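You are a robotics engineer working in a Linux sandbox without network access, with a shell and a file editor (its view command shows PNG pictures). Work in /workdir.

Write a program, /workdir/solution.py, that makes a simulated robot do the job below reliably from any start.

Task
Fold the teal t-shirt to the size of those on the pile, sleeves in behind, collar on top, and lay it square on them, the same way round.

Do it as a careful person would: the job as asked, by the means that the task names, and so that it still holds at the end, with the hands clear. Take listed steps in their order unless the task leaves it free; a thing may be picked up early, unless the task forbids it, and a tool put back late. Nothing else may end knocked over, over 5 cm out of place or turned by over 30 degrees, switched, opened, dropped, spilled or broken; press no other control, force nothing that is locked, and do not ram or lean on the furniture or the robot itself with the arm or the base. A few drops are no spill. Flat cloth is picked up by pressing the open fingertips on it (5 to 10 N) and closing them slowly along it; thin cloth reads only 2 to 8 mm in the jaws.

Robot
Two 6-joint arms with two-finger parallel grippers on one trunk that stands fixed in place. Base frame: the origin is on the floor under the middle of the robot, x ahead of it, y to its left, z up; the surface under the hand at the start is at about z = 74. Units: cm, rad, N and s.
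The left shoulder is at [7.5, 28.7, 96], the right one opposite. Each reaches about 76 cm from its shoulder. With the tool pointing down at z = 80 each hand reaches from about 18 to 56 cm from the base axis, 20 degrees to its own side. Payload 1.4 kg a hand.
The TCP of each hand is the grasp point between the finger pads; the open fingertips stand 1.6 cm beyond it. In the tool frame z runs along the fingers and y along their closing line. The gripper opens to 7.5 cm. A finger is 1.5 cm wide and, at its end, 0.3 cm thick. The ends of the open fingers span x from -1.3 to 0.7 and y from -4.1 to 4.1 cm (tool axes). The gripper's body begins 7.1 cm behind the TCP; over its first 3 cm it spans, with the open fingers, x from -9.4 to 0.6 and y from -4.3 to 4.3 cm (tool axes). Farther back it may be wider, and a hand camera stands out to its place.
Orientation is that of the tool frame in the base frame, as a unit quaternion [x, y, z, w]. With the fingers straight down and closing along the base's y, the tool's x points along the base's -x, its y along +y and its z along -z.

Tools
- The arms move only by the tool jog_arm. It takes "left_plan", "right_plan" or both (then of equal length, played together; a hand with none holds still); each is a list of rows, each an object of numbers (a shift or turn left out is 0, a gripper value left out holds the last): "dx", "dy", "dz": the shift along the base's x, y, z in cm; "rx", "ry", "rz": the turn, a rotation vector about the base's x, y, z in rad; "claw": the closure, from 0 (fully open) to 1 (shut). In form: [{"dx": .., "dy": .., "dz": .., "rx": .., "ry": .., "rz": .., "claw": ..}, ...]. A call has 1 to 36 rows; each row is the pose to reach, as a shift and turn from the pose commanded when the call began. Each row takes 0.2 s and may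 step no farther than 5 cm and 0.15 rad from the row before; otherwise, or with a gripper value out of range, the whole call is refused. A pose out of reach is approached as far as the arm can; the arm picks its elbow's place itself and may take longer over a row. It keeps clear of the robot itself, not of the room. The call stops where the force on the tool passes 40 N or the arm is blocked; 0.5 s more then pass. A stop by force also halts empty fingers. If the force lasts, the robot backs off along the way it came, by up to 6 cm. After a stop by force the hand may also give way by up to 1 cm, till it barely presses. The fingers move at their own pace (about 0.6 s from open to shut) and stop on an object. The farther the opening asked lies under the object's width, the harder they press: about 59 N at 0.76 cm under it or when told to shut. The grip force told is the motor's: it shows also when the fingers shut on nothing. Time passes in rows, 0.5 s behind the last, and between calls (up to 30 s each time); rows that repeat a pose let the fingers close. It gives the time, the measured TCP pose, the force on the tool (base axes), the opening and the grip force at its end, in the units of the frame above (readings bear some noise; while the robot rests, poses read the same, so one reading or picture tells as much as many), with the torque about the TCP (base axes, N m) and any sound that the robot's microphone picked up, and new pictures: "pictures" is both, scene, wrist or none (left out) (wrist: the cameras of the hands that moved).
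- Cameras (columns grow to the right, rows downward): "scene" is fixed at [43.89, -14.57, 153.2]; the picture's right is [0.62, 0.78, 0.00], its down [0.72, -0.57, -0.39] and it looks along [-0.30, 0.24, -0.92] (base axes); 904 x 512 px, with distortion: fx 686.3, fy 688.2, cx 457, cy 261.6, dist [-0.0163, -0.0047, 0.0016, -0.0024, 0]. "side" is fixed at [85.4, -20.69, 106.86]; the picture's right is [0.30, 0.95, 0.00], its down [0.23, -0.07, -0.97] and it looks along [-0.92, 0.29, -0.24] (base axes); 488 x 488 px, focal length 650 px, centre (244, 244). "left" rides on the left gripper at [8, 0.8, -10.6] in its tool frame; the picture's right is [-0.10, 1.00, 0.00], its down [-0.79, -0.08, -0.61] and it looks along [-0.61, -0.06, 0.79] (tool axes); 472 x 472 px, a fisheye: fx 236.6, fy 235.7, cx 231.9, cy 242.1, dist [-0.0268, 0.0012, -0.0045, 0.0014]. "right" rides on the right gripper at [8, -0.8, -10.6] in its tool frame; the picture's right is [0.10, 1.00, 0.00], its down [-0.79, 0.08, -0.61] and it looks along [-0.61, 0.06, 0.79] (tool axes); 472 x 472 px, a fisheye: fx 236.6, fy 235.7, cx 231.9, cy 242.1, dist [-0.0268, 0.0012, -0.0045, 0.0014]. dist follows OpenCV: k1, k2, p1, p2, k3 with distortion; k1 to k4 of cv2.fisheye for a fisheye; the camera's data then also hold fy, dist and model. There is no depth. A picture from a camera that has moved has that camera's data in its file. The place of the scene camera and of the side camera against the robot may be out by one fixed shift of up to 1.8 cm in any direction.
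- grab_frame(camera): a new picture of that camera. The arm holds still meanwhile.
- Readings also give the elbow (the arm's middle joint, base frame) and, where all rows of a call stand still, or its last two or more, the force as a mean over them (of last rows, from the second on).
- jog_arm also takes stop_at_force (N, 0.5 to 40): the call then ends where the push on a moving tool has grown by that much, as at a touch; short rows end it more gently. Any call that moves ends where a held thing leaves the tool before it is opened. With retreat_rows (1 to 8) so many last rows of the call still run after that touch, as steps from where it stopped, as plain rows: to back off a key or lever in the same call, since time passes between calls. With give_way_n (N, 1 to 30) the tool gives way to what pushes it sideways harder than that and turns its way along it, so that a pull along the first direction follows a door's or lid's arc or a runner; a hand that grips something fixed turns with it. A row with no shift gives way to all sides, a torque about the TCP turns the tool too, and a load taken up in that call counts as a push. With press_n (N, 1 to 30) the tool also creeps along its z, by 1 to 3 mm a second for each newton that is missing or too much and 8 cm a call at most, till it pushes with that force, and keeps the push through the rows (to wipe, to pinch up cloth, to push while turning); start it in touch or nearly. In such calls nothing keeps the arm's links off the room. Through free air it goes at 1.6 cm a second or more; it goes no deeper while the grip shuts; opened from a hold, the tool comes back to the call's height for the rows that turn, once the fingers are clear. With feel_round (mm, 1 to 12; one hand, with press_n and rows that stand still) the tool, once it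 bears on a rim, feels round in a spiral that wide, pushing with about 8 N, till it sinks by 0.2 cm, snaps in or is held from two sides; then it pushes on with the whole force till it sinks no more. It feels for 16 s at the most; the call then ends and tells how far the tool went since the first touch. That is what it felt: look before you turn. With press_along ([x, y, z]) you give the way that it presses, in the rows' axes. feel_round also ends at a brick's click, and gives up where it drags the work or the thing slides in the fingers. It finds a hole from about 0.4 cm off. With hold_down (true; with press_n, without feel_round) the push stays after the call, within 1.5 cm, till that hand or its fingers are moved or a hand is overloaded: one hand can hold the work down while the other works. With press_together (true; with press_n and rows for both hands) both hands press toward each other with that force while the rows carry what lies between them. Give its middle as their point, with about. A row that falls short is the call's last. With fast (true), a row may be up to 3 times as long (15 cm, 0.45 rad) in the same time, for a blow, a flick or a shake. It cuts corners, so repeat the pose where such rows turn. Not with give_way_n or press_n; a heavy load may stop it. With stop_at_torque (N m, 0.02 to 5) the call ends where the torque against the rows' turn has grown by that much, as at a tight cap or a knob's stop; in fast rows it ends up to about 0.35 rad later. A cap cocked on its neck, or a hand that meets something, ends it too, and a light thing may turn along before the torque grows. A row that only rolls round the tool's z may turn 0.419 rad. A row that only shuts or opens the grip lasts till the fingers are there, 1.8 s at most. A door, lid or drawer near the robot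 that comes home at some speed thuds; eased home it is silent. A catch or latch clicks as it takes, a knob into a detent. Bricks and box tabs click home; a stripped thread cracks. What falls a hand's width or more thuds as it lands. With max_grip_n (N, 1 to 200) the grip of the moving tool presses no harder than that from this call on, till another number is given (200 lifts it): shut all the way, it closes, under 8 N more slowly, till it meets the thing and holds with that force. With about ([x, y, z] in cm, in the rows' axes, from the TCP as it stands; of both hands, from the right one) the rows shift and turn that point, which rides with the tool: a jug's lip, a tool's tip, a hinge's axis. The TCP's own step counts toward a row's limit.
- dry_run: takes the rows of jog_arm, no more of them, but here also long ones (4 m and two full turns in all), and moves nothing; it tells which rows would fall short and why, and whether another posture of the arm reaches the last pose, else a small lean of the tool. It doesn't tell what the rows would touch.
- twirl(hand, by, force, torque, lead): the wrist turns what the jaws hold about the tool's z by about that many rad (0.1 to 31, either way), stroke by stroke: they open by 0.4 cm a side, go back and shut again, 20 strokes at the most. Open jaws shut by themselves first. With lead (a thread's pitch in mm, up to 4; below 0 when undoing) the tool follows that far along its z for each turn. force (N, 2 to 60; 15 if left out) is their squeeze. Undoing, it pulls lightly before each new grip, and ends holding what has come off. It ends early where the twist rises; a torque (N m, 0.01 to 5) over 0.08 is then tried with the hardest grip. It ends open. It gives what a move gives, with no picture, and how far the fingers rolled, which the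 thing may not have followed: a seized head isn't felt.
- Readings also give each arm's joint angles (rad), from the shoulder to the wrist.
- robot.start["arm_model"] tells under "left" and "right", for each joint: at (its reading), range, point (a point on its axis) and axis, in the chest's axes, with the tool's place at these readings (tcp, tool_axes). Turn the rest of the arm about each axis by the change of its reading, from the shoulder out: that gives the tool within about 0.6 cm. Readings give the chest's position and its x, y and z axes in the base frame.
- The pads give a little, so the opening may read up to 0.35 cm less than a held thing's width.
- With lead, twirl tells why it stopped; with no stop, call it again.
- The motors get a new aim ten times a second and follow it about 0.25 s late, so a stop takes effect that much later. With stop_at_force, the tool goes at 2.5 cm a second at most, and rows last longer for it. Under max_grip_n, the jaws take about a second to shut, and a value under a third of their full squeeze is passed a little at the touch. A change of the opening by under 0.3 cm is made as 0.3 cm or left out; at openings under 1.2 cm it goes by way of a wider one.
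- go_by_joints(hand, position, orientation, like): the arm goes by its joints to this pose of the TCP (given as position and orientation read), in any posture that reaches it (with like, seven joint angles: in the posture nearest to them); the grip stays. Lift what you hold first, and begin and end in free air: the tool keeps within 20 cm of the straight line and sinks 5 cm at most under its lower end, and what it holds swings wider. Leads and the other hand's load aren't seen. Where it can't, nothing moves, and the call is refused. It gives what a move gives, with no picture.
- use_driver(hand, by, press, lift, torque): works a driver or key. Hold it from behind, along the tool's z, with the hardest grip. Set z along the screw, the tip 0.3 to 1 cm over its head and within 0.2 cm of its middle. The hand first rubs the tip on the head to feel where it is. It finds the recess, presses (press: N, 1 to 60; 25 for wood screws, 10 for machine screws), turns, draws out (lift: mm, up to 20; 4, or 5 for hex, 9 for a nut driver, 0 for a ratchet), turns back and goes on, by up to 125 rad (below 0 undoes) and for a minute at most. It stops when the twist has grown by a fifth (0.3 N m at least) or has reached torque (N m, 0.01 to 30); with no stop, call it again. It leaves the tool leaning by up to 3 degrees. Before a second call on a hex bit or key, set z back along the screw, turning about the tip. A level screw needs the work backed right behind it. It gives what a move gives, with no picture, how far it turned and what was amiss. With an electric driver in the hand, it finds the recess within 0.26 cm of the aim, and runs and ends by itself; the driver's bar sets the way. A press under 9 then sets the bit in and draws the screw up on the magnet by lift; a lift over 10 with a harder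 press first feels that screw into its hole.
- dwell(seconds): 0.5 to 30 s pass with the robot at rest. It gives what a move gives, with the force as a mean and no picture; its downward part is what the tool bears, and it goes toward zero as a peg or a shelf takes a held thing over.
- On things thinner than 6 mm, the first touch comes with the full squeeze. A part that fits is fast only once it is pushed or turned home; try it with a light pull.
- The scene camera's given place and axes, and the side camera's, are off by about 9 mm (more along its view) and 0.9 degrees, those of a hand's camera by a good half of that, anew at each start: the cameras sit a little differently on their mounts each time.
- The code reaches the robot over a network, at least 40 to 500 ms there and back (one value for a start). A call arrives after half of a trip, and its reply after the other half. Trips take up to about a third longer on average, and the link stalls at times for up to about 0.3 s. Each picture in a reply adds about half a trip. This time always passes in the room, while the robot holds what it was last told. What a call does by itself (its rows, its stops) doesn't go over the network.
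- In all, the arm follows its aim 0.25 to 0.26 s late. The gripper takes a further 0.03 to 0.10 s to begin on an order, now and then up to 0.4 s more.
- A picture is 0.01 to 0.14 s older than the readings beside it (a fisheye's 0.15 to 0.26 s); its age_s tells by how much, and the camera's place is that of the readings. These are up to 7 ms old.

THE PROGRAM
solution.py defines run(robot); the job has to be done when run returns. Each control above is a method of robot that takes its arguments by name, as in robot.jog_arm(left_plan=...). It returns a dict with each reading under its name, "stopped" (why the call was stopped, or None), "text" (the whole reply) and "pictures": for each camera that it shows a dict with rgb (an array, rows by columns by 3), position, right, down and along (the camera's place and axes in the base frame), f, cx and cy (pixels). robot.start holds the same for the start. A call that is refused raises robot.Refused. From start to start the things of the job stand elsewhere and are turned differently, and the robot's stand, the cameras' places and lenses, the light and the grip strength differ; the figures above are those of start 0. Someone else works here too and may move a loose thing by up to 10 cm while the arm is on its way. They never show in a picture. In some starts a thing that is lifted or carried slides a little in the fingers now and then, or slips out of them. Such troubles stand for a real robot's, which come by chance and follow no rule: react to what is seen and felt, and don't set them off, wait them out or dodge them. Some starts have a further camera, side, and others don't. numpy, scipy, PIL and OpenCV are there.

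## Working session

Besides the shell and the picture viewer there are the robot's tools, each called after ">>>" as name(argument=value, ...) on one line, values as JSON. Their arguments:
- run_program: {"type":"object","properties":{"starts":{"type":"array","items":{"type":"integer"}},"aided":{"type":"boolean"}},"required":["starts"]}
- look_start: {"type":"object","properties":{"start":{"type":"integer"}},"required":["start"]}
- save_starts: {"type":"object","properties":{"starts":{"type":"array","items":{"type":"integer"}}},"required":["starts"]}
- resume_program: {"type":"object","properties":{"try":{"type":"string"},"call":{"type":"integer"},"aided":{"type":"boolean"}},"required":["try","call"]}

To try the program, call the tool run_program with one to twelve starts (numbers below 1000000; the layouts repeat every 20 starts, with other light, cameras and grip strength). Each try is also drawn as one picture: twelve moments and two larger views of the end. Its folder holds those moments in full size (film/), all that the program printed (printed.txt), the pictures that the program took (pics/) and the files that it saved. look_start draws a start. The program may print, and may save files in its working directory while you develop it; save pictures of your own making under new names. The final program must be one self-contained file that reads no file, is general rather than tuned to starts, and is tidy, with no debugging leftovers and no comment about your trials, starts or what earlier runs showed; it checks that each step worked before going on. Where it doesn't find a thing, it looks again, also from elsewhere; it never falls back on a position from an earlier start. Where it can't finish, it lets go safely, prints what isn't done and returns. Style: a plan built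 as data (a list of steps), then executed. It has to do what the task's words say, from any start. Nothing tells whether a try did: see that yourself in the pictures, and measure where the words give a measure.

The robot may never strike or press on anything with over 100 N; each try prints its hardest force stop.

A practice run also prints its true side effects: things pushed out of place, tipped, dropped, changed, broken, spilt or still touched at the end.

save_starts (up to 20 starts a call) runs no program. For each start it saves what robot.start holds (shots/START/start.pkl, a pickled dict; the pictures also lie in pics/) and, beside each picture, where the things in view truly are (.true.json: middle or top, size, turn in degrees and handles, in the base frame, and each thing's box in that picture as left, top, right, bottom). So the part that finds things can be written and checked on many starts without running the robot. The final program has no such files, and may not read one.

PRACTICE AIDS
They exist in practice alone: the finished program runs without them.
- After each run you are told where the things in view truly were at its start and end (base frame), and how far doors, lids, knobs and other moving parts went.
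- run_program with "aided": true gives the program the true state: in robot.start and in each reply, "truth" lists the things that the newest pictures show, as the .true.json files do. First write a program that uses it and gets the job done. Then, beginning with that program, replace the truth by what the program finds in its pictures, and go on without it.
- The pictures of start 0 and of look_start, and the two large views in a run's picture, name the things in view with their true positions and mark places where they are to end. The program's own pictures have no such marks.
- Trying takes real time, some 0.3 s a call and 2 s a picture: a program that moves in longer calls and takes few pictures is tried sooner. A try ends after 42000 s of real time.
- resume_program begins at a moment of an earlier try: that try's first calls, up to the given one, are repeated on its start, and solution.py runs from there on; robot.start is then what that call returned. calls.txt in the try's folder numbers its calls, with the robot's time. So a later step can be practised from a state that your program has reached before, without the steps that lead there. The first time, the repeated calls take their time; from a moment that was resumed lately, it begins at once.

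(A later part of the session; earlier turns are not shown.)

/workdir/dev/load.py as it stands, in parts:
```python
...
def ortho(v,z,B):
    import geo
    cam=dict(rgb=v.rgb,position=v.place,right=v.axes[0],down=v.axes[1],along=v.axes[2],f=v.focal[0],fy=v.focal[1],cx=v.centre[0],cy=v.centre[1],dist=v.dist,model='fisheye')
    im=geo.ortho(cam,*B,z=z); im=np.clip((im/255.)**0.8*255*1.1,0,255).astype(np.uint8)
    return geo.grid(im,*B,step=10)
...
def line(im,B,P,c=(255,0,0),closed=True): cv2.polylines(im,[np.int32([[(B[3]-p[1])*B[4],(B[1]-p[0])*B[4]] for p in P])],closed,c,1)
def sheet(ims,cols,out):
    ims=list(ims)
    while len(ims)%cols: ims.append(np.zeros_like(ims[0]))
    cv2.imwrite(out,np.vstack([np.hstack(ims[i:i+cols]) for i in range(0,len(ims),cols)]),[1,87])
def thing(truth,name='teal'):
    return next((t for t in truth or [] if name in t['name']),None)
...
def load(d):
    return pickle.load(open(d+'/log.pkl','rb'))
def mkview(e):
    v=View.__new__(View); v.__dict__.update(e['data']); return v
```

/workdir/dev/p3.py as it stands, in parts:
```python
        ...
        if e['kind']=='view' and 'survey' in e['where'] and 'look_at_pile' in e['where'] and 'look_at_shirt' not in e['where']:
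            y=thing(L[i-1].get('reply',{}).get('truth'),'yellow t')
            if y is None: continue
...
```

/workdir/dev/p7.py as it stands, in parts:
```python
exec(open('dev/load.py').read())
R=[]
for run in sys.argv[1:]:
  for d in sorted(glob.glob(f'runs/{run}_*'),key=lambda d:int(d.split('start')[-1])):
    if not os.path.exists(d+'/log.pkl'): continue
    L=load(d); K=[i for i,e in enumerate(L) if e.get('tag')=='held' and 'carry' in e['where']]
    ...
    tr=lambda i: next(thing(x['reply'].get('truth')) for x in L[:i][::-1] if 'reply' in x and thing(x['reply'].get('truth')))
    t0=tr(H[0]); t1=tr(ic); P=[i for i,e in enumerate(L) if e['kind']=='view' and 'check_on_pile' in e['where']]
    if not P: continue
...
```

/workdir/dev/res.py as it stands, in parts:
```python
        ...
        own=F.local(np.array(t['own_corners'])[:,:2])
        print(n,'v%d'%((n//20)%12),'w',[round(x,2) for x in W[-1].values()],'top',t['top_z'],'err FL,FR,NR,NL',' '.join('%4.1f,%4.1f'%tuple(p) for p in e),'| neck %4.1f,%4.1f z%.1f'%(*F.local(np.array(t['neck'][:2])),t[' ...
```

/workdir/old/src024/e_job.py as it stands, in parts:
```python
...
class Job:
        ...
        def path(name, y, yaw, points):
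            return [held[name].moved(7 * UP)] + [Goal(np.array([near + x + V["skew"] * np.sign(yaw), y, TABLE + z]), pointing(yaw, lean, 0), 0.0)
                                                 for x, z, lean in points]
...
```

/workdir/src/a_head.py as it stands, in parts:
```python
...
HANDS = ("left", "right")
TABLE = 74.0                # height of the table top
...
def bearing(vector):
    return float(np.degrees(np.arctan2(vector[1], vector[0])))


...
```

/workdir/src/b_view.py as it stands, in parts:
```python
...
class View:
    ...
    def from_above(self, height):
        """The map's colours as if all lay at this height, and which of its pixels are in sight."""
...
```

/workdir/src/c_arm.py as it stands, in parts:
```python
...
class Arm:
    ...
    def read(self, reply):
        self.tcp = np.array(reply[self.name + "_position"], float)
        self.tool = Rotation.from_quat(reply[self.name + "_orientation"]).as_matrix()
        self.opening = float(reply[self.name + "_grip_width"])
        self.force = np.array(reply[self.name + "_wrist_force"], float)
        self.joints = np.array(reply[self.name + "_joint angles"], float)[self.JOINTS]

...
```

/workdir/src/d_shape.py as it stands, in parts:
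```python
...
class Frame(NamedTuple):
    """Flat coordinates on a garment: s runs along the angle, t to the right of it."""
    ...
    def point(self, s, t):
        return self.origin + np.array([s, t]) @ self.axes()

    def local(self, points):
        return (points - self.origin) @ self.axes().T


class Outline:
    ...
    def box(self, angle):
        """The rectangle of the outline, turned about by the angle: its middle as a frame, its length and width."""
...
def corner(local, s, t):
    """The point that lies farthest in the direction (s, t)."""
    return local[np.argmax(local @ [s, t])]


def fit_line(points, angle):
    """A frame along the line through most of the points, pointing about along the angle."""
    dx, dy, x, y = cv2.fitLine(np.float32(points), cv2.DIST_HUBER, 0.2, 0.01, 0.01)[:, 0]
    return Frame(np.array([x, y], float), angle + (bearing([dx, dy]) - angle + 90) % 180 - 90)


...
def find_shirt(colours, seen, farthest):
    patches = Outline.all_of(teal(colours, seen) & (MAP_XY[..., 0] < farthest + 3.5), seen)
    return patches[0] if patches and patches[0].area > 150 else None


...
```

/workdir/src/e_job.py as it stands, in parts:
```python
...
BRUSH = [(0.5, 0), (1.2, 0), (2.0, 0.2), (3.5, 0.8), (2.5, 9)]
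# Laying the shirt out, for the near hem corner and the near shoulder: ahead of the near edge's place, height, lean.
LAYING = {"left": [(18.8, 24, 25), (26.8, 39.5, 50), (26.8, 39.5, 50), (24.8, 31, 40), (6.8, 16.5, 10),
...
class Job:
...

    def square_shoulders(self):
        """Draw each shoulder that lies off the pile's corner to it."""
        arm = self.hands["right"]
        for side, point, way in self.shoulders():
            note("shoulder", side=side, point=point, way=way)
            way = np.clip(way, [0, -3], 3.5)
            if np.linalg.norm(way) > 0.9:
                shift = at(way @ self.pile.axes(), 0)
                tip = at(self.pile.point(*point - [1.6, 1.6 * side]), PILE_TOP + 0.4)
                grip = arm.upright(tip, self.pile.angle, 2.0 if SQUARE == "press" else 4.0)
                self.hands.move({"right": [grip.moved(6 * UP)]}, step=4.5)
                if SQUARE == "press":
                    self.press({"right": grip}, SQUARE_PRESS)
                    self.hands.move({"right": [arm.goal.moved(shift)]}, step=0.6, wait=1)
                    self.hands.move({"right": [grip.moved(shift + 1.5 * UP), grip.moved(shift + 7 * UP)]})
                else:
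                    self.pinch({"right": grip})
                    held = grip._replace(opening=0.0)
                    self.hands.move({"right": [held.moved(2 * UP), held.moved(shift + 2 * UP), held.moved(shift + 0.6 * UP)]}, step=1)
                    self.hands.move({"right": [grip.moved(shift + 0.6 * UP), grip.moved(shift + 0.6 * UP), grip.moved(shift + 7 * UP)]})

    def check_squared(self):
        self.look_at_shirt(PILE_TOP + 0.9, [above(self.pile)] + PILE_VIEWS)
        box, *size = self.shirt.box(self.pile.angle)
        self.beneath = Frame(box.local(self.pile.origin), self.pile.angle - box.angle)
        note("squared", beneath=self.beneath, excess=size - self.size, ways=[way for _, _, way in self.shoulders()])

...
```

```bash
cd /workdir && cat > dev/sq.py <<'E'
exec(open('dev/load.py').read())
# sq.py RUN: on the pile before and after squaring (pairs), with true corner errors
run=sys.argv[1]; ims=[]; only=sys.argv[2:]
def errs(L,i):
    trs=[x['reply'].get('truth') for x in L[:i] if 'reply' in x]; t=next(thing(tr) for tr in trs[::-1] if thing(tr)); y=next(thing(tr,'yellow t') for tr in trs[::-1] if thing(tr,'yellow t'))
    F=Frame(np.array(y['centre'][:2]),y['yaw']+90); c=F.local(np.array(t['corners'])[:,:2]); S=((1,-1),(1,1),(-1,1),(-1,-1))
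    e=np.array([corner(c,a,b) for a,b in S])-np.array(S)*[11.45,9.45]
    return t,F,' '.join('%4.1f,%4.1f'%tuple(p) for p in e)+' nk %4.1f,%4.1f h%.1f'%(*(F.local(np.array(t['neck'][:2]))-[11.45,0]),t['top_z']-78.2)
for d in sorted(glob.glob(f'runs/{run}_*'),key=lambda d:int(d.split('start')[-1])):
    if not os.path.exists(d+'/log.pkl'): continue
    L=load(d); n=int(d.split('start')[-1]); out=f'{n} v{(n//20)%4}'
    for w in ('check_on_pile','check_squared'):
        I=[i for i,e in enumerate(L) if e['kind']=='view' and w in e['where']]
        if not I: im=np.zeros((256,240,3),np.uint8); ims.append(im); continue
        i=I[0] if w=='check_on_pile' else I[-1]; t,F,txt=errs(L,i); out+=' | '+txt
        c=np.round(F.origin); B=[c[0]-16,c[0]+16,c[1]-15,c[1]+15,8]; im=ortho(mkview(L[i]),79.0,B)
        line(im,B,[F.point(a*11.45,b*9.45) for a,b in((1,1),(1,-1),(-1,-1),(-1,1))]); line(im,B,t['corners'],(0,0,255))
        cv2.putText(im,str(n),(30,18),0,0.6,(255,0,0),2); ims.append(im)
    print(out,[np.round(e['way'],1).tolist() for e in L if e.get('tag')=='shoulder'])
sheet(ims,6,'view/f.jpg')
E
python dev/sq.py 030; python dev/p7.py 030 | head -13
```

```text
4647 v0 | -1.9, 0.3 -0.8,-2.0  0.1, 1.2  0.1, 1.1 nk -3.1, 0.7 h4.1 | -1.5, 0.7  0.4,-1.9  0.1, 1.2  0.1, 1.1 nk -2.4, 1.4 h3.7 [[1.2, -0.3], [-1.0, 1.7]]
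4663 v1 | -1.8,-1.0 -0.2,-0.2  1.4,-0.2  0.5, 0.2 nk -0.1,-0.1 h4.3 |  0.2,-0.6  0.2,-0.3  2.2,-0.1  1.3, 0.2 nk  0.9, 0.1 h4.9 [[2.4, 1.3], [0.3, -0.1]]
4692 v2 | -2.1, 0.5 -0.5,-0.1  4.0, 3.6 -1.3, 1.5 nk -1.1, 0.9 h5.6 | -1.8, 0.7 -0.4, 0.0  4.0, 3.6 -1.3, 1.5 nk -0.9, 1.0 h5.3 [[1.6, -0.2], [0.5, 1.0]]
4705 v3 | -2.4,-0.7 -0.9, 0.9  2.5, 2.2  0.2, 1.3 nk -0.6, 1.2 h4.0 | -0.2, 0.2  1.3,-0.6  2.8, 1.9  1.0, 0.9 nk  0.7, 0.5 h3.9 [[1.8, 0.5], [0.7, -0.9]]
4720 v0 | -1.6,-1.1  0.3,-1.2  1.0,-0.1  0.6,-0.1 nk  0.2, 0.7 h3.6 | -1.1,-0.7  0.2,-1.1  1.0,-0.1  0.6,-0.1 nk  0.3, 0.9 h3.6 [[1.4, 0.9], [0.4, 0.3]]
4741 v1 | -3.0,-1.0  0.7,-1.5 -1.6,-0.8 -0.9, 1.8 nk -0.6, 0.5 h4.8 | -0.2, 0.3  1.5,-0.4 -2.2,-1.1  0.8, 0.5 nk  0.7, 2.0 h4.6 [[2.8, 1.1], [-0.7, 1.0]]
4764 v2 | -2.1, 0.4 -1.1, 1.5  4.1, 3.1 -1.2, 3.4 nk -0.4, 2.4 h5.2 | -1.4, 1.2 -0.8, 1.4  4.1, 3.1 -1.2, 3.4 nk -0.2, 2.4 h4.8 [[1.5, -0.2], [1.4, 0.2]]
4788 v3 | -2.1,-1.4  0.8,-1.5  1.7, 1.2  0.4, 1.2 nk -0.2,-0.5 h3.3 |  0.1, 0.5  1.0,-1.6  2.1, 1.0  0.9, 1.0 nk  0.7,-0.6 h3.3 [[1.7, 1.0], [-0.1, 0.8]]
4810 v0 | -2.6,-2.8 -0.4,-1.5  1.5,-0.2  0.3, 0.2 nk -0.5,-1.9 h4.1 | -1.7,-1.8 -0.3,-1.4  1.5,-0.2  0.3, 0.1 nk  0.0,-1.4 h4.0 [[2.5, 2.4], [0.7, 1.2]]
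4834 v1 |  0.8, 2.1 -0.9, 2.7  1.4,-0.5  2.6,-0.2 nk  0.3, 4.3 h3.7 |  0.7, 0.3  2.6,-1.5  2.5,-0.4  2.6,-0.4 nk  0.7, 0.8 h3.5 [[-0.3, -2.0], [2.0, -2.7]]
4856 v2 | -1.4, 0.0  0.1,-0.1  1.4, 1.1  0.5, 1.1 nk  0.4, 2.1 h4.1 | -1.1, 0.3  0.5,-0.0  1.4, 1.1  0.6, 1.1 nk  0.7, 2.3 h3.9 [[1.7, 0.4], [1.0, -0.5]]
4877 v3 | -1.3,-0.0 -0.2,-0.7  1.6, 0.3  1.2,-0.1 nk -0.9, 0.3 h3.6 | -0.5, 0.2  0.4,-1.6  2.1, 0.5  1.2,-0.2 nk  0.6,-0.5 h3.9 [[1.1, 0.5], [0.5, 0.6]]
run start | L in down w drop | R in down w drop | hem dt L R, ds | spots t in strip frame | hem edges
30 4692 [ 1.2  2.9  3.7 14.7] [2.5 2.1 9.  0.2] [ 0.6 -0.3  0.1] [ 1.7 16. ] [-0.2 18.6]
30 4741 [ 1.8  1.4  4.3 15.3] [2.1 1.3 9.  0. ] [ 0.2 -0.1 -0.5] [ 1.8 15.9] [-0.2 18.1]
30 4856 [0.5 1.8 4.6 0.8] [ 3.4  1.4 17.1  0.1] [ 1.9  1.3 -0.9] [ 1.9 15.4] [-0.5 17.6]
30 4764 [ 1.4  1.6  4.8 14.1] [2.2 1.7 9.4 0.2] [ 0.5 -0.5 -0.3] [ 1.7 16.4] [-0.2 19.2]
30 4720 [ 1.8  1.5  4.9 -0.7] [1.3 1.7 8.9 0.3] [ 0.  -0.5 -1.1] [ 2.  16.2] [ 0.2 18. ]
30 4788 [ 2.5  1.7  5.7 -0.2] [1.9 1.7 8.8 0.5] [-0.4 -0.8 -0.5] [ 1.7 16.1] [-0.4 18.7]
30 4647 [-0.   1.1  5.8 -4.2] [ 3.1  1.3  8.2 -2.2] [ 1.6  0.7 -0.4] [ 1.7 16.5] [-0.  18.8]
30 4663 [ 2.   2.   5.9 -1.3] [ 1.3  0.4  8.6 -0.2] [-0.2 -0.6 -1. ] [ 1.7 16.1] [-0.3 17.9]
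30 4877 [ 1.9  1.6  6.5 -0.9] [ 0.   1.5  7.7 -0. ] [ 0.4 -1.7 -0.4] [ 1.9 16.9] [-0.4 18.7]
30 4705 [ 3.1  1.7  7.  -0.7] [-0.6  2.   6.5  1.1] [-0.8 -2.7  0.5] [ 1.7 16.1] [-0.6 18.1]
30 4810 [ 2.1  1.9  7.  -0.8] [0.8 1.8 8.7 0.3] [-0.3 -1.8 -0. ] [ 1.7 15.6] [ 0.  18.2]
30 4834 [2.6 2.  8.9 0. ] [0.5 1.8 8.  0. ] [-0.4 -1.6  0.9] [ 1.7 16.1] [-0.6 18.2]
```

View /workdir/view/f.jpg

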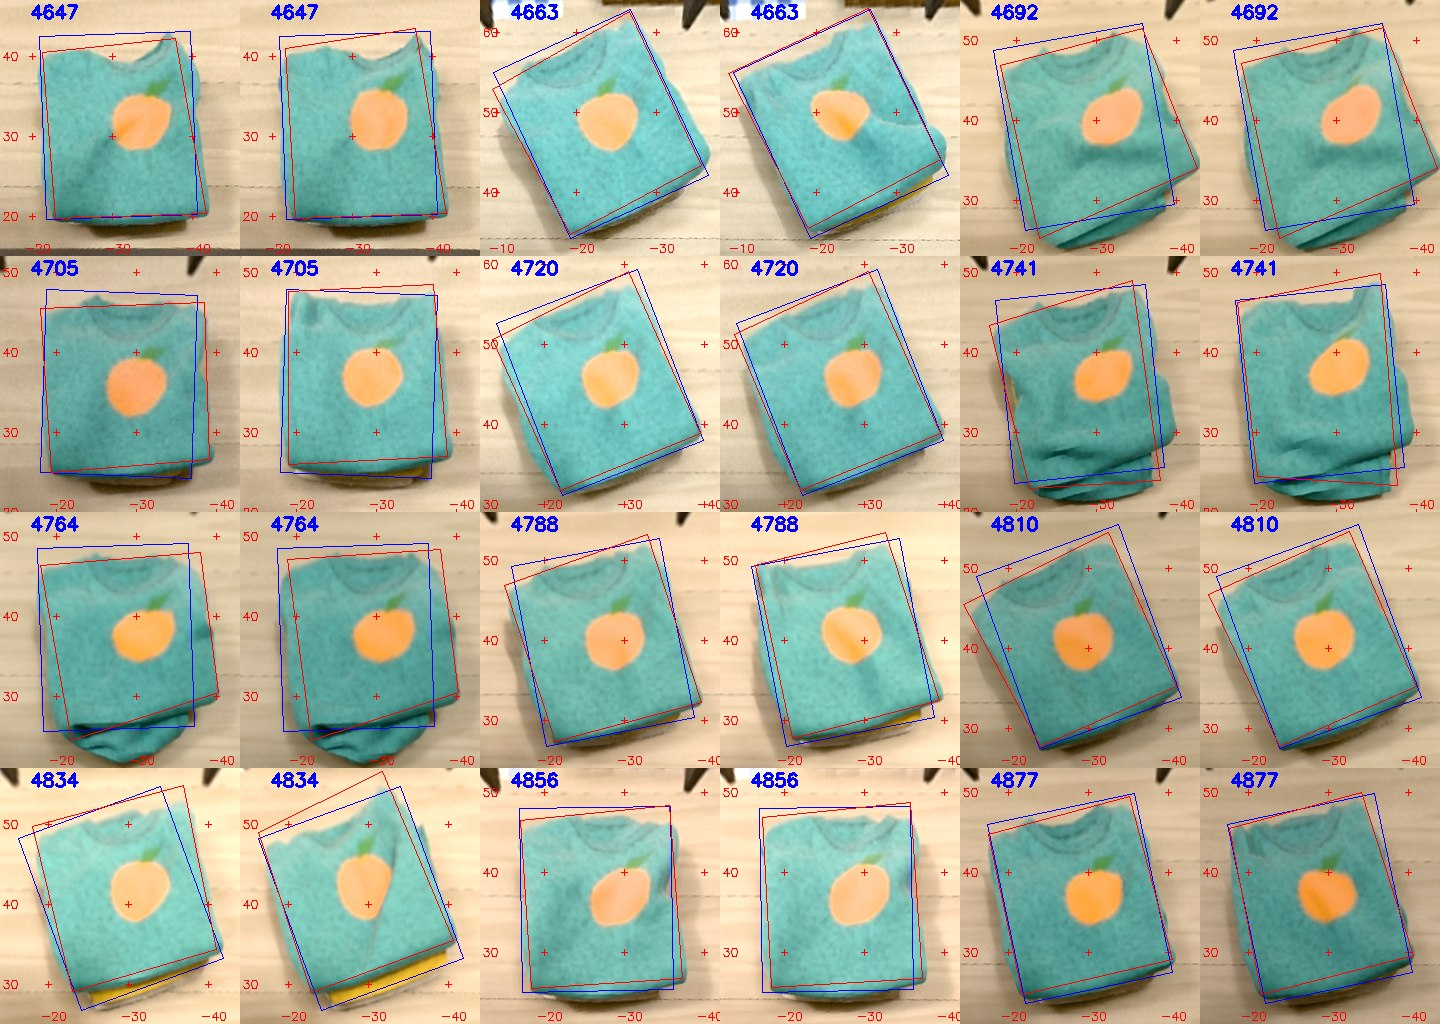

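```bash
cd /workdir && cat > dev/p8.py <<'E'
exec(open('dev/load.py').read())
R=[]
for run in sys.argv[1:]:
  for d in sorted(glob.glob(f'runs/{run}_*'),key=lambda d:int(d.split('start')[-1])):
    if not os.path.exists(d+'/log.pkl'): continue
    L=load(d); K=[i for i,e in enumerate(L) if e.get('tag')=='held' and 'carry' in e['where']]
    if not K: continue
    k=K[0]; J=[e for e in L[:k] if e['kind']=='jog_arm' and 'carry' in e['where']]; M=[e for e in L[:k] if e.get('tag')=='miss' and 'carry' in e['where']]
    v=L[0] if L[0].get('tag')=='variant' else next(e for e in L if e.get('tag')=='variant')
    roll=v.get('ROLL',4 if int(run)>26 else 0); roll=roll if isinstance(roll,dict) else dict(left=roll,right=roll)
    pre,post=J[-2]['reply'],J[-1]['reply']; ch=[e['choice'] for e in L[:k] if e.get('tag')=='chosen'][-1]
    row=[int(run),int(d[-4:])]
    for h in HANDS:
        err=[e for e in L[:k] if e['kind']=='view' and e['name']==h][-1]['errors']
        sl=[e for e in L[:k] if e.get('tag')=='slip' and e['name']==h][-1]
        q0,q1=[Rotation.from_quat(r[h+'_orientation']) for r in (pre,post)]
        mv=np.array(post[h+'_position'])-pre[h+'_position']
        m=[e[h] for e in M[:-1] if h in e][-1]
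        row+=[roll[h],post[h+'_grip_width']*10,pre[h+'_wrist_force'][2],post[h+'_wrist_force'][2],m[2],mv[0],mv[2],sl['slip'][2],post[h+'_grasp_force']]
    R.append(row+[len(J)])
R=np.array(R); pickle.dump(R,open('view/r8.pkl','wb'))
R7=pickle.load(open('view/r7.pkl','rb')); idx={int(r[1]):r for r in R7}
A=np.array([np.r_[r,idx[int(r[1])][2:10]] for r in R if int(r[1]) in idx])
np.set_printoptions(precision=2)
names='roll w Fpre Fpost missz mvx mvz slipz grip'.split()
for h,o,p in (('left',2,21),('right',11,25)):
    w=np.minimum(A[:,o+1],10); X=np.c_[A[:,o:o+9],A[:,p:p+2]]
    print(h,{n:round(np.corrcoef(X[:,i],w)[0,1],2) for i,n in enumerate(names+['in','down'])}); print(' mean',X.mean(0),'\n sd',X.std(0))
    for r in sorted(set(A[:,o])): m=A[:,o]==r; print('  roll',r,m.sum(),'w',w[m].mean().round(2),'thin',(w[m]<5).sum(),'drops',(A[m,p+3]>3).sum())
    print(np.c_[A[:,1],X][A[:,p+3]>3])
E
python dev/p7.py 025 026 027 029 030 >/dev/null; python dev/p8.py 025 026 027 029 030
```

```text
left {'roll': np.float64(-0.22), 'w': np.float64(1.0), 'Fpre': np.float64(-0.07), 'Fpost': np.float64(0.12), 'missz': np.float64(0.07), 'mvx': np.float64(-0.04), 'mvz': np.float64(-0.17), 'slipz': np.float64(0.1), 'grip': np.float64(-0.7), 'in': np.float64(0.42), 'down': np.float64(0.11)}
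 mean [ 3.16  5.85 12.41  5.75 -0.06  0.92  0.08 -0.66 35.8   1.56  1.87] 
 sd [ 2.46  1.26  2.89  3.06  0.16  0.23  0.15  0.33 15.49  0.77  0.75]
  roll 0.0 18 w 6.22 thin 5 drops 0
  roll 4.0 33 w 5.74 thin 12 drops 3
  roll 8.0 6 w 5.37 thin 4 drops 3
[[4287.      4.      4.3     7.5    -0.7    -0.42    0.61    0.34   -0.29   57.8     1.77    0.77]
 [4480.      4.      4.5    13.4    12.3    -0.02    1.02    0.13   -0.5    58.9    -0.18    3.04]
 [4553.      4.      4.2     8.1     0.     -0.39    0.83    0.32   -0.82   52.1    -0.35    2.12]
 [4692.      8.      3.7    21.8     9.8     0.11    0.24   -0.11   -1.31   52.9     1.19    2.86]
 [4741.      8.      4.3    21.8     6.4     0.1     0.99   -0.23   -0.34   58.7     1.83    1.41]
 [4764.      8.      4.8    13.2     6.6     0.07    0.73   -0.17   -1.01   14.6     1.38    1.55]]
right {'roll': np.float64(0.66), 'w': np.float64(0.85), 'Fpre': np.float64(-0.31), 'Fpost': np.float64(-0.18), 'missz': np.float64(-0.39), 'mvx': np.float64(-0.38), 'mvz': np.float64(0.36), 'slipz': np.float64(0.1), 'grip': np.float64(0.13), 'in': np.float64(0.51), 'down': np.float64(-0.49)}
 mean [ 3.05  7.57  9.89 10.3   0.25 -1.17  0.03  0.29 36.36  1.1   1.73] 
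 sd [ 2.26  1.7   1.15  1.85  0.19  0.36  0.1   0.29 12.28  1.1   0.7 ]
  roll 0.0 18 w 6.43 thin 3 drops 3
  roll 4.0 33 w 7.71 thin 0 drops 0
  roll 7.0 6 w 9.0 thin 0 drops 0
[[3601.      0.      4.5     9.8     8.4     0.26   -1.21   -0.02    0.07   59.     -1.01    2.21]
 [3711.      0.      6.      9.5    12.      0.42   -0.91   -0.06   -0.     20.2     1.25    2.6 ]
 [3787.      0.      4.5    13.6    11.5     0.67   -0.41   -0.12   -0.05   41.7     0.23    2.46]]
```

```bash
cd /workdir && cat > dev/p9.py <<'E'
exec(open('dev/load.py').read())
for run in sys.argv[1:]:
  for d in sorted(glob.glob(f'runs/{run}_*'),key=lambda d:int(d.split('start')[-1])):
    L=load(d); K=[i for i,e in enumerate(L) if e.get('tag')=='held' and 'carry' in e['where']]
    if not K: continue
    c=[e for e in L if e.get('tag')=='carry'][-1]
    y=next(thing(e['reply'].get('truth'),'yellow t') for e in L[:K[0]][::-1] if 'reply' in e and thing(e['reply'].get('truth'),'yellow t')); F=Frame(np.array(y['centre'][:2]),y['yaw']+90)
    J=[e['reply'] for e in L[K[0]:] if e['kind']=='jog_arm' and 'carry' in e['where']]
    f=lambda p:'%5.1f,%4.1f,%4.1f'%(*F.local(np.array(p[:2])),p[2]-78.2)
    def tip(r,h): return np.array(r[h+'_position'])+1.6*Rotation.from_quat(r[h+'_orientation']).as_matrix()[:,2]
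    print(d[-4:],'v%d'%(int(d[-4:])//20%4),'len %.1f'%c['length'],'| neck',' | '.join(f(thing(r['truth'])['neck']) for r in J[2:5] if thing(r.get('truth'))),'| L',f(tip(J[3],'left')),'R',f(tip(J[3],'right')),'| hem',*[f(p) for p in thing(J[3]['truth'])['own_corners'][:2]])
E
python dev/p9.py 027; python dev/ln.py 030 | cut -c1-80; grep -h "chosen" runs/030*/log.txt | grep "\-38\|\-55"
```

```text
4082 v0 len 24.1 | neck   4.0,-0.9, 4.7 |   9.0,-0.3, 0.1 |  10.2,-0.3, 0.1 | L   3.4,-9.0, 3.8 R   2.3, 7.5, 2.4 | hem   3.5,-4.2, 1.2   2.2, 4.3, 1.1
4104 v1 len 23.3 | neck   3.7, 0.2, 6.2 |   9.2, 0.8, 1.3 |  11.2, 1.7, 0.1 | L   2.6,-6.3, 4.7 R   3.2, 6.9, 1.8 | hem   3.7,-4.5, 1.2   4.6, 5.3, 1.1
4125 v2 len 24.2 | neck   2.2, 0.1, 5.9 |   9.7, 0.4, 0.1 |  10.3, 0.7, 0.1 | L   4.5,-8.3, 2.5 R   3.2, 6.2, 1.5 | hem   3.2,-4.7, 1.4   3.5, 3.6, 1.2
4174 v0 len 23.3 | neck   4.4,-0.9, 5.3 |   9.5, 0.0, 0.2 |  10.7, 0.6, 0.1 | L   3.2,-7.1, 5.5 R   3.6, 5.7, 1.7 | hem   4.1,-6.0, 1.3   3.7, 2.4, 1.0
4195 v1 len 24.0 | neck   2.8, 1.0, 4.6 |   8.1, 1.7, 0.1 |   9.8, 2.0, 0.1 | L   4.6,-6.4, 2.6 R   2.2, 6.3, 1.4 | hem   2.6,-4.4, 1.5   3.1, 5.9, 1.1
4216 v2 len 23.3 | neck   2.6, 0.3, 8.4 |   9.6, 0.7, 1.4 |  11.0, 2.9, 0.1 | L   3.9,-6.9, 4.7 R   3.8, 6.9, 2.9 | hem   4.6,-3.2, 0.9   4.3, 4.7, 1.0
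4238 v3 len 24.2 | neck   2.7,-1.0, 7.6 |  10.2,-0.1, 2.3 |  11.9,-0.8,-0.1 | L   3.5,-6.2, 3.7 R   3.2, 6.2, 2.6 | hem   4.0,-5.2, 2.4   4.1, 4.0, 1.5
4271 v1 len 23.8 | neck   3.6,-0.3, 5.1 |   9.4, 0.5, 0.9 |  10.6,-0.3, 0.1 | L   3.4,-7.3, 4.2 R   3.4, 6.1, 2.2 | hem   3.1,-6.1, 2.5   3.1, 3.5, 0.8
4287 v2 len 24.2 | neck   1.1,-0.8, 5.3 |   6.7,-0.7, 0.1 |   8.3, 1.0, 0.1 | L   2.5,-6.4, 5.0 R   2.2, 5.3, 0.9 | hem  -5.8, 0.7, 0.2  -0.4, 2.2, 0.1
4300 v3 len 23.7 | neck   2.1,-0.8, 6.9 |   9.8, 0.1, 0.9 |  11.7, 1.2, 0.0 | L   4.1,-7.2, 4.4 R   3.0, 6.2, 3.4 | hem   3.7,-6.0, 2.3   3.6, 3.8, 1.0
4647 v4 len 24.4 | table L 22.6 R 24.6 neck 24.2, 1.8 hem 15.8 w 16.8/18.8 h 3.4
4663 v5 len 23.8 | table L 21.8 R 22.1 neck 22.9, 1.1 hem 15.4 w 18.2/18.6 h 4.2
4692 v6 len 22.9 | table L 21.4 R 22.7 neck 22.6, 1.2 hem 17.2 w 18.3/18.9 h 3.7
4705 v7 len 22.9 | table L 21.7 R 21.0 neck 21.8, 1.6 hem 16.2 w 18.9/19.8 h 3.5
4720 v8 len 23.8 | table L 22.4 R 23.3 neck 23.7, 1.7 hem 16.0 w 17.5/18.9 h 3.6
4741 v9 len 23.5 | table L 22.3 R 22.5 neck 23.1, 1.5 hem 16.1 w 17.6/18.7 h 3.3
4764 v10 len 23.0 | table L 22.1 R 22.2 neck 22.5, 1.4 hem 16.2 w 18.3/19.7 h 3.
4788 v11 len 23.0 | table L 21.8 R 23.1 neck 23.0, 1.0 hem 17.0 w 18.1/18.9 h 3.
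4810 v0 len 23.4 | table L 21.9 R 22.6 neck 22.9, 0.9 hem 16.2 w 18.1/18.7 h 3.6
4834 v1 len 22.5 | table L 21.4 R 22.1 neck 22.5, 1.6 hem 17.0 w 18.7/19.0 h 3.6
4856 v2 len 23.6 | table L 22.0 R 25.2 neck 23.4, 2.9 hem 16.2 w 15.8/18.7 h 3.6
4877 v3 len 23.5 | table L 21.9 R 21.8 neck 22.5, 0.7 hem 15.8 w 17.0/18.5 h 4.0
  # chosen {'choice': [0, -55, 32, [-160, 28], [-15, 24]]}
  # chosen {'choice': [0, -38, 48, [-160, 28], [-15, 24]]}
  # chosen {'choice': [0, -38, 48, [-160, 28], [-15, 24]]}
  # chosen {'choice': [0, -38, 48, [-160, 28], [-15, 24]]}
  # chosen {'choice': [0, -38, 48, [-160, 28], [-15, 24]]}
  # chosen {'choice': [0, -38, 48, [-160, 28], [-15, 24]]}
  # chosen {'choice': [0, -38, 48, [-160, 28], [-15, 24]]}
  # chosen {'choice': [0, -38, 48, [-160, 28], [-15, 24]]}
  # chosen {'choice': [0, -38, 48, [-160, 28], [-15, 24]]}
  # chosen {'choice': [0, -38, 48, [-160, 18], [-15, 24]]}
  # chosen {'choice': [0, -38, 48, [-160, 28], [-15, 24]]}
  # chosen {'choice': [0, -38, 48, [-160, 28], [-15, 24]]}grep: warning: stray \ before -
```

```bash
cd /workdir && cat > dev/p10.py <<'E'
exec(open('dev/load.py').read())
def quad(t,ang):
    F=Frame(np.array(t['centre'][:2]),ang); c=F.local(np.array(t['corners'])[:,:2]); P=np.array([F.point(*corner(c,a,b)) for a,b in((1,-1),(1,1),(-1,1),(-1,-1))])
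    return P,bearing(P[:2].mean(0)-P[2:].mean(0)),bearing(P[2]-P[3])+90,bearing(np.array(t['neck'][:2])-P[2:].mean(0))
R=[]
for run in sys.argv[1:]:
  for d in sorted(glob.glob(f'runs/{run}_*'),key=lambda d:int(d.split('start')[-1])):
    L=load(d); K=[i for i,e in enumerate(L) if e.get('tag')=='carry']; P=[i for i,e in enumerate(L) if e['kind']=='view' and 'check_on_pile' in e['where']]
    if not P or not [e for e in L if e.get('tag')=='held' and 'carry' in e['where']]: continue
    tr=lambda i,n='teal': next(thing(x['reply'].get('truth'),n) for x in L[:i][::-1] if 'reply' in x and thing(x['reply'].get('truth'),n))
    c=L[K[0]]; a,b,y=tr(K[0]),tr(P[0]),tr(P[0],'yellow t'); ya=y['yaw']+90
    nk=lambda t: np.linalg.norm(np.array(t['own_corners'])[:2,:2]-t['neck'][:2],axis=1)
    if (nk(b)-nk(a)).max()>3: continue
    Pa,*A=quad(a,90); Pb,*B=quad(b,ya); F=Frame(np.array(y['centre'][:2]),ya); box=Frame(np.array(c['box'][0]),c['box'][1])
    sl=[e['slip'] for e in L[K[0]:P[0]] if e.get('tag')=='slip']
    R.append([int(run),int(d[-4:]),*(np.array(A)-box.angle),box.angle-90,*(np.array(B)-ya),c['pile'][1]-ya,*F.local(np.array(c['pile'][0])),*F.local(Pb[:2].mean(0)),*F.local(Pb[2:].mean(0)),box.local(Pa[:2].mean(0))[1],box.local(Pa[2:].mean(0))[1],ya,sl[0][1],sl[1][1]])
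R=np.array(R); names='run n Tside Tfold Tneck box Pside Pfold Pneck pileang piles pilet Fs Ft Bs Bt TFt TBt ya slL slR'.split()
np.set_printoptions(precision=2)
for run in sorted(set(R[:,0])):
    m=R[:,0]==run; print(int(run),' '.join('%s %.1f±%.1f'%(n,R[m,i].mean(),R[m,i].std()) for i,n in enumerate(names) if i>1)); R[m,2:]-=R[m,2:].mean(0)
for tgt in ('Pside','Pfold','Pneck','Ft','Bt'):
    j=names.index(tgt); print(tgt,'sd %.1f'%R[:,j].std(),{n:round(float(np.corrcoef(R[:,i],R[:,j])[0,1]),2) for i,n in enumerate(names) if i>1 and n[0] not in 'PFB'})
E
python dev/p10.py 026 027 029 030
```

```text
26 Tside -1.9±1.8 Tfold -1.9±1.9 Tneck -5.4±2.9 box -1.1±4.1 Pside 0.3±2.6 Pfold 0.2±3.9 Pneck -2.6±3.1 pileang -0.0±0.4 piles -0.4±0.1 pilet -0.1±0.1 Fs 10.7±0.5 Ft 0.1±0.7 Bs -9.8±0.5 Bt 0.2±0.9 TFt 0.7±0.7 TBt -0.0±0.5 ya 16.0±7.1 slL -1.0±0.3 slR 0.4±0.3
27 Tside -2.6±1.5 Tfold -1.6±1.2 Tneck -6.3±1.9 box -1.6±3.9 Pside 1.8±2.7 Pfold 1.2±2.0 Pneck -1.0±2.9 pileang -0.2±0.4 piles -0.3±0.1 pilet -0.1±0.1 Fs 10.1±0.7 Ft -0.2±1.0 Bs -10.9±0.5 Bt 0.5±0.7 TFt 1.0±0.5 TBt -0.0±0.3 ya 12.8±8.0 slL -0.9±0.3 slR 0.1±0.3
29 Tside -1.1±3.0 Tfold -1.1±2.2 Tneck -4.6±2.8 box -1.9±5.3 Pside 1.4±2.7 Pfold -0.9±3.3 Pneck -1.2±4.2 pileang 0.3±0.8 piles -0.4±0.2 pilet -0.1±0.1 Fs 10.7±0.7 Ft -0.8±1.0 Bs -9.9±0.4 Bt -0.3±0.8 TFt 0.5±1.1 TBt 0.0±0.3 ya 14.9±8.3 slL -1.0±0.3 slR -0.2±0.4
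30 Tside -2.1±1.9 Tfold -1.6±1.4 Tneck -5.7±2.0 box -0.1±3.6 Pside 2.7±4.1 Pfold 2.0±2.8 Pneck -0.6±4.8 pileang 0.1±0.8 piles -0.3±0.1 pilet -0.1±0.1 Fs 10.5±0.5 Ft -0.5±1.2 Bs -10.4±0.5 Bt 0.5±0.7 TFt 0.7±0.7 TBt -0.1±0.4 ya 12.2±9.4 slL -0.7±0.3 slR 0.2±0.3
Pside sd 3.1 {'Tside': 0.41, 'Tfold': 0.16, 'Tneck': 0.44, 'box': -0.16, 'pileang': -0.07, 'piles': -0.07, 'pilet': -0.02, 'TFt': -0.32, 'TBt': 0.26, 'ya': -0.45, 'slL': 0.0, 'slR': -0.25}
Pfold sd 3.1 {'Tside': 0.33, 'Tfold': 0.38, 'Tneck': 0.27, 'box': -0.36, 'pileang': 0.02, 'piles': -0.16, 'pilet': 0.05, 'TFt': -0.33, 'TBt': 0.05, 'ya': -0.59, 'slL': -0.14, 'slR': -0.0}
Pneck sd 3.8 {'Tside': 0.51, 'Tfold': 0.36, 'Tneck': 0.63, 'box': -0.22, 'pileang': 0.07, 'piles': 0.03, 'pilet': 0.11, 'TFt': -0.4, 'TBt': 0.31, 'ya': -0.34, 'slL': -0.1, 'slR': -0.23}
Ft sd 1.0 {'Tside': -0.42, 'Tfold': -0.18, 'Tneck': -0.48, 'box': 0.14, 'pileang': 0.07, 'piles': -0.17, 'pilet': 0.15, 'TFt': 0.37, 'TBt': -0.19, 'ya': -0.11, 'slL': 0.13, 'slR': 0.38}
Bt sd 0.8 {'Tside': 0.06, 'Tfold': -0.02, 'Tneck': 0.02, 'box': -0.04, 'pileang': -0.01, 'piles': -0.3, 'pilet': 0.14, 'TFt': 0.01, 'TBt': 0.14, 'ya': -0.74, 'slL': 0.17, 'slR': 0.11}
```

```bash
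cd /workdir && cat >> dev/p10.py <<'E'
X=[]
for r in R:
    L=load(glob.glob(f'runs/0{int(r[0])}_start{int(r[1])}')[0]); k=next(i for i,e in enumerate(L) if e.get('tag')=='carry'); c=L[k]
    i=max(i for i,e in enumerate(L[:k]) if e['kind']=='view' and 'check_halved' in e['where'])
    sh=find_shirt(*mkview(L[i]).from_above(TABLE+1.5),60); box=Frame(np.array(c['box'][0]),c['box'][1]); lo=box.local(sh.points); pr=box.local(sh.print)
    fr=(corner(lo,1,1)+corner(lo,1,-1))/2; bk=(corner(lo,-1,1)+corner(lo,-1,-1))/2
    fold=fit_line(lo[(lo[:,0]<lo[:,0].min()+3)&(np.abs(lo[:,1])<7)],90).angle-90
    X.append([(pr[:,1].max()+pr[:,1].min())/2,fr[1],bk[1],fold,c['spots']['left'][1]/2+c['spots']['right'][1]/2,c['pile'][1],c['pile'][0][0],c['box'][1]])
X=np.array(X); fn='print front back fold spots pileang pilex box'.split(); print(fn,X.mean(0),X.std(0)); X0=X.mean(0)
for run in set(R[:,0]): X[R[:,0]==run]-=X[R[:,0]==run].mean(0)
for tgt in ('Pside','Pfold','Ft','Bt','Fs','Bs'):
    y=R[:,names.index(tgt)]; sel=[]
    for _ in range(3):
        best=min((np.linalg.lstsq(X[:,sel+[i]],y,rcond=None)[1][0],i) for i in range(len(fn)) if i not in sel); sel.append(best[1])
        co=np.linalg.lstsq(X[:,sel],y,rcond=None)[0]; print(tgt,'sd %.2f -> %.2f'%(y.std(),np.sqrt(best[0]/len(y))),{fn[i]:round(float(v),3) for i,v in zip(sel,co)})
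E
python dev/p10.py 026 027 029 030 | tail -19
```

```text
['print', 'front', 'back', 'fold', 'spots', 'pileang', 'pilex', 'box'] [ 1.85  0.6   0.32  1.77  0.19 14.17 40.43 88.85] [0.53 0.6  0.28 1.26 0.2  8.36 4.21 4.34]
Pside sd 3.06 -> 2.72 {'pileang': -0.17}
Pside sd 3.06 -> 2.58 {'pileang': -0.16, 'front': -1.564}
Pside sd 3.06 -> 2.56 {'pileang': -0.239, 'front': -1.738, 'pilex': 0.185}
Pfold sd 3.14 -> 2.55 {'pileang': -0.224}
Pfold sd 3.14 -> 2.39 {'pileang': -0.209, 'box': -0.208}
Pfold sd 3.14 -> 2.35 {'pileang': -0.222, 'box': -0.147, 'print': -1.014}
Ft sd 0.97 -> 0.90 {'front': 0.682}
Ft sd 0.97 -> 0.89 {'front': 0.737, 'pilex': -0.036}
Ft sd 0.97 -> 0.88 {'front': 0.664, 'pilex': -0.041, 'spots': 0.671}
Bt sd 0.81 -> 0.55 {'pileang': -0.073}
Bt sd 0.81 -> 0.53 {'pileang': -0.072, 'fold': 0.099}
Bt sd 0.81 -> 0.52 {'pileang': -0.075, 'fold': 0.118, 'print': -0.251}
Fs sd 0.59 -> 0.53 {'box': 0.06}
Fs sd 0.59 -> 0.50 {'box': 0.059, 'back': -0.627}
Fs sd 0.59 -> 0.49 {'box': 0.066, 'back': -0.631, 'spots': -0.413}
Bs sd 0.48 -> 0.48 {'spots': 0.302}
Bs sd 0.48 -> 0.47 {'spots': 0.441, 'front': -0.156}
Bs sd 0.48 -> 0.46 {'spots': 0.518, 'front': -0.24, 'fold': 0.075}
```

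```bash
cd /workdir && for s in 4810 4764 4720; do grep -v "miss" runs/030_start$s/log.txt | grep -A6 -m1 "# shoulder" | sed 's/real=[0-9]* stop=None//; s/square_shoulders//' | cut -c1-150; done
```

```text
  # shoulder {'side': -1, 'point': [7.81, -11.15], 'way': [2.53, 2.38]}
57 jog_arm /move/jog t=114.2  | r n=6 p=[43.24, -17.35, 85.95] F=[-4.5, -1.6, -0.9] w=1.96 g=0.0
58 jog_arm /press/move/jog t=116.7  | r n=9 p=[43.54, -17.68, 80.08] F=[-1.1, 0.5, 7.6] w=1.96 g=0.1
59 jog_arm /move/jog t=118.8  | r n=7 p=[44.95, -18.31, 80.01] F=[-6.2, 0.3, 4.0] w=1.93 g=0.1
60 jog_arm /move/jog t=120.3  | r n=4 p=[47.17, -18.78, 87.5] F=[-0.1, 0.1, -0.6] w=1.96 g=0.0
  # shoulder {'side': 1, 'point': [9.62, 7.54], 'way': [0.72, 1.23]}
61 jog_arm /move/jog t=121.8  | r n=4 p=[50.65, -32.01, 86.51] F=[-6.3, -1.0, -0.7] w=1.96 g=0.2
  # shoulder {'side': -1, 'point': [8.93, -8.54], 'way': [1.5, -0.17]}
57 jog_arm /move/jog t=107.0  | r n=6 p=[44.14, -20.04, 85.82] F=[-2.6, -1.1, -1.7] w=1.97 g=0.1
58 jog_arm /press/move/jog t=109.4  | r n=9 p=[44.17, -20.26, 80.01] F=[-1.2, 0.1, 4.5] w=1.97 g=0.6
59 jog_arm /press/move/jog t=110.2  | r n=1 p=[44.18, -20.33, 79.95] F=[0.0, 1.4, 6.5] w=1.97 g=0.0
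60 jog_arm /move/jog t=111.6  | r n=4 p=[44.35, -20.34, 80.02] F=[-5.5, -0.3, 6.1] w=1.97 g=0.6
61 jog_arm /move/jog t=113.0  | r n=4 p=[45.92, -20.11, 87.21] F=[0.9, -0.5, 0.1] w=1.97 g=0.0
  # shoulder {'side': 1, 'point': [9.01, 8.47], 'way': [1.42, 0.24]}
  # shoulder {'side': -1, 'point': [8.79, -9.54], 'way': [1.42, 0.89]}
57 jog_arm /move/jog t=119.7  | r n=6 p=[48.67, -15.79, 86.39] F=[-5.0, -1.3, -0.2] w=1.97 g=0.1
58 jog_arm /press/move/jog t=122.3  | r n=9 p=[48.73, -16.05, 80.1] F=[1.1, 0.3, 6.5] w=1.97 g=0.0
59 jog_arm /move/jog t=123.8  | r n=4 p=[49.02, -16.26, 80.07] F=[-6.1, -0.8, 3.5] w=1.97 g=0.0
60 jog_arm /move/jog t=125.4  | r n=4 p=[50.83, -16.34, 87.27] F=[0.0, 0.8, -1.7] w=1.97 g=0.1
  # shoulder {'side': 1, 'point': [9.85, 8.32], 'way': [0.37, 0.33]}
61 jog_arm check_squared/look_at_shirt/survey/move/jog t=127.5  | l n=7 p=[33.26, 36.23, 94.73] F=[-2.2, 0.7, -0.7] w=7.48 g=0.0 | r n=7 p=[39.48, -26
```

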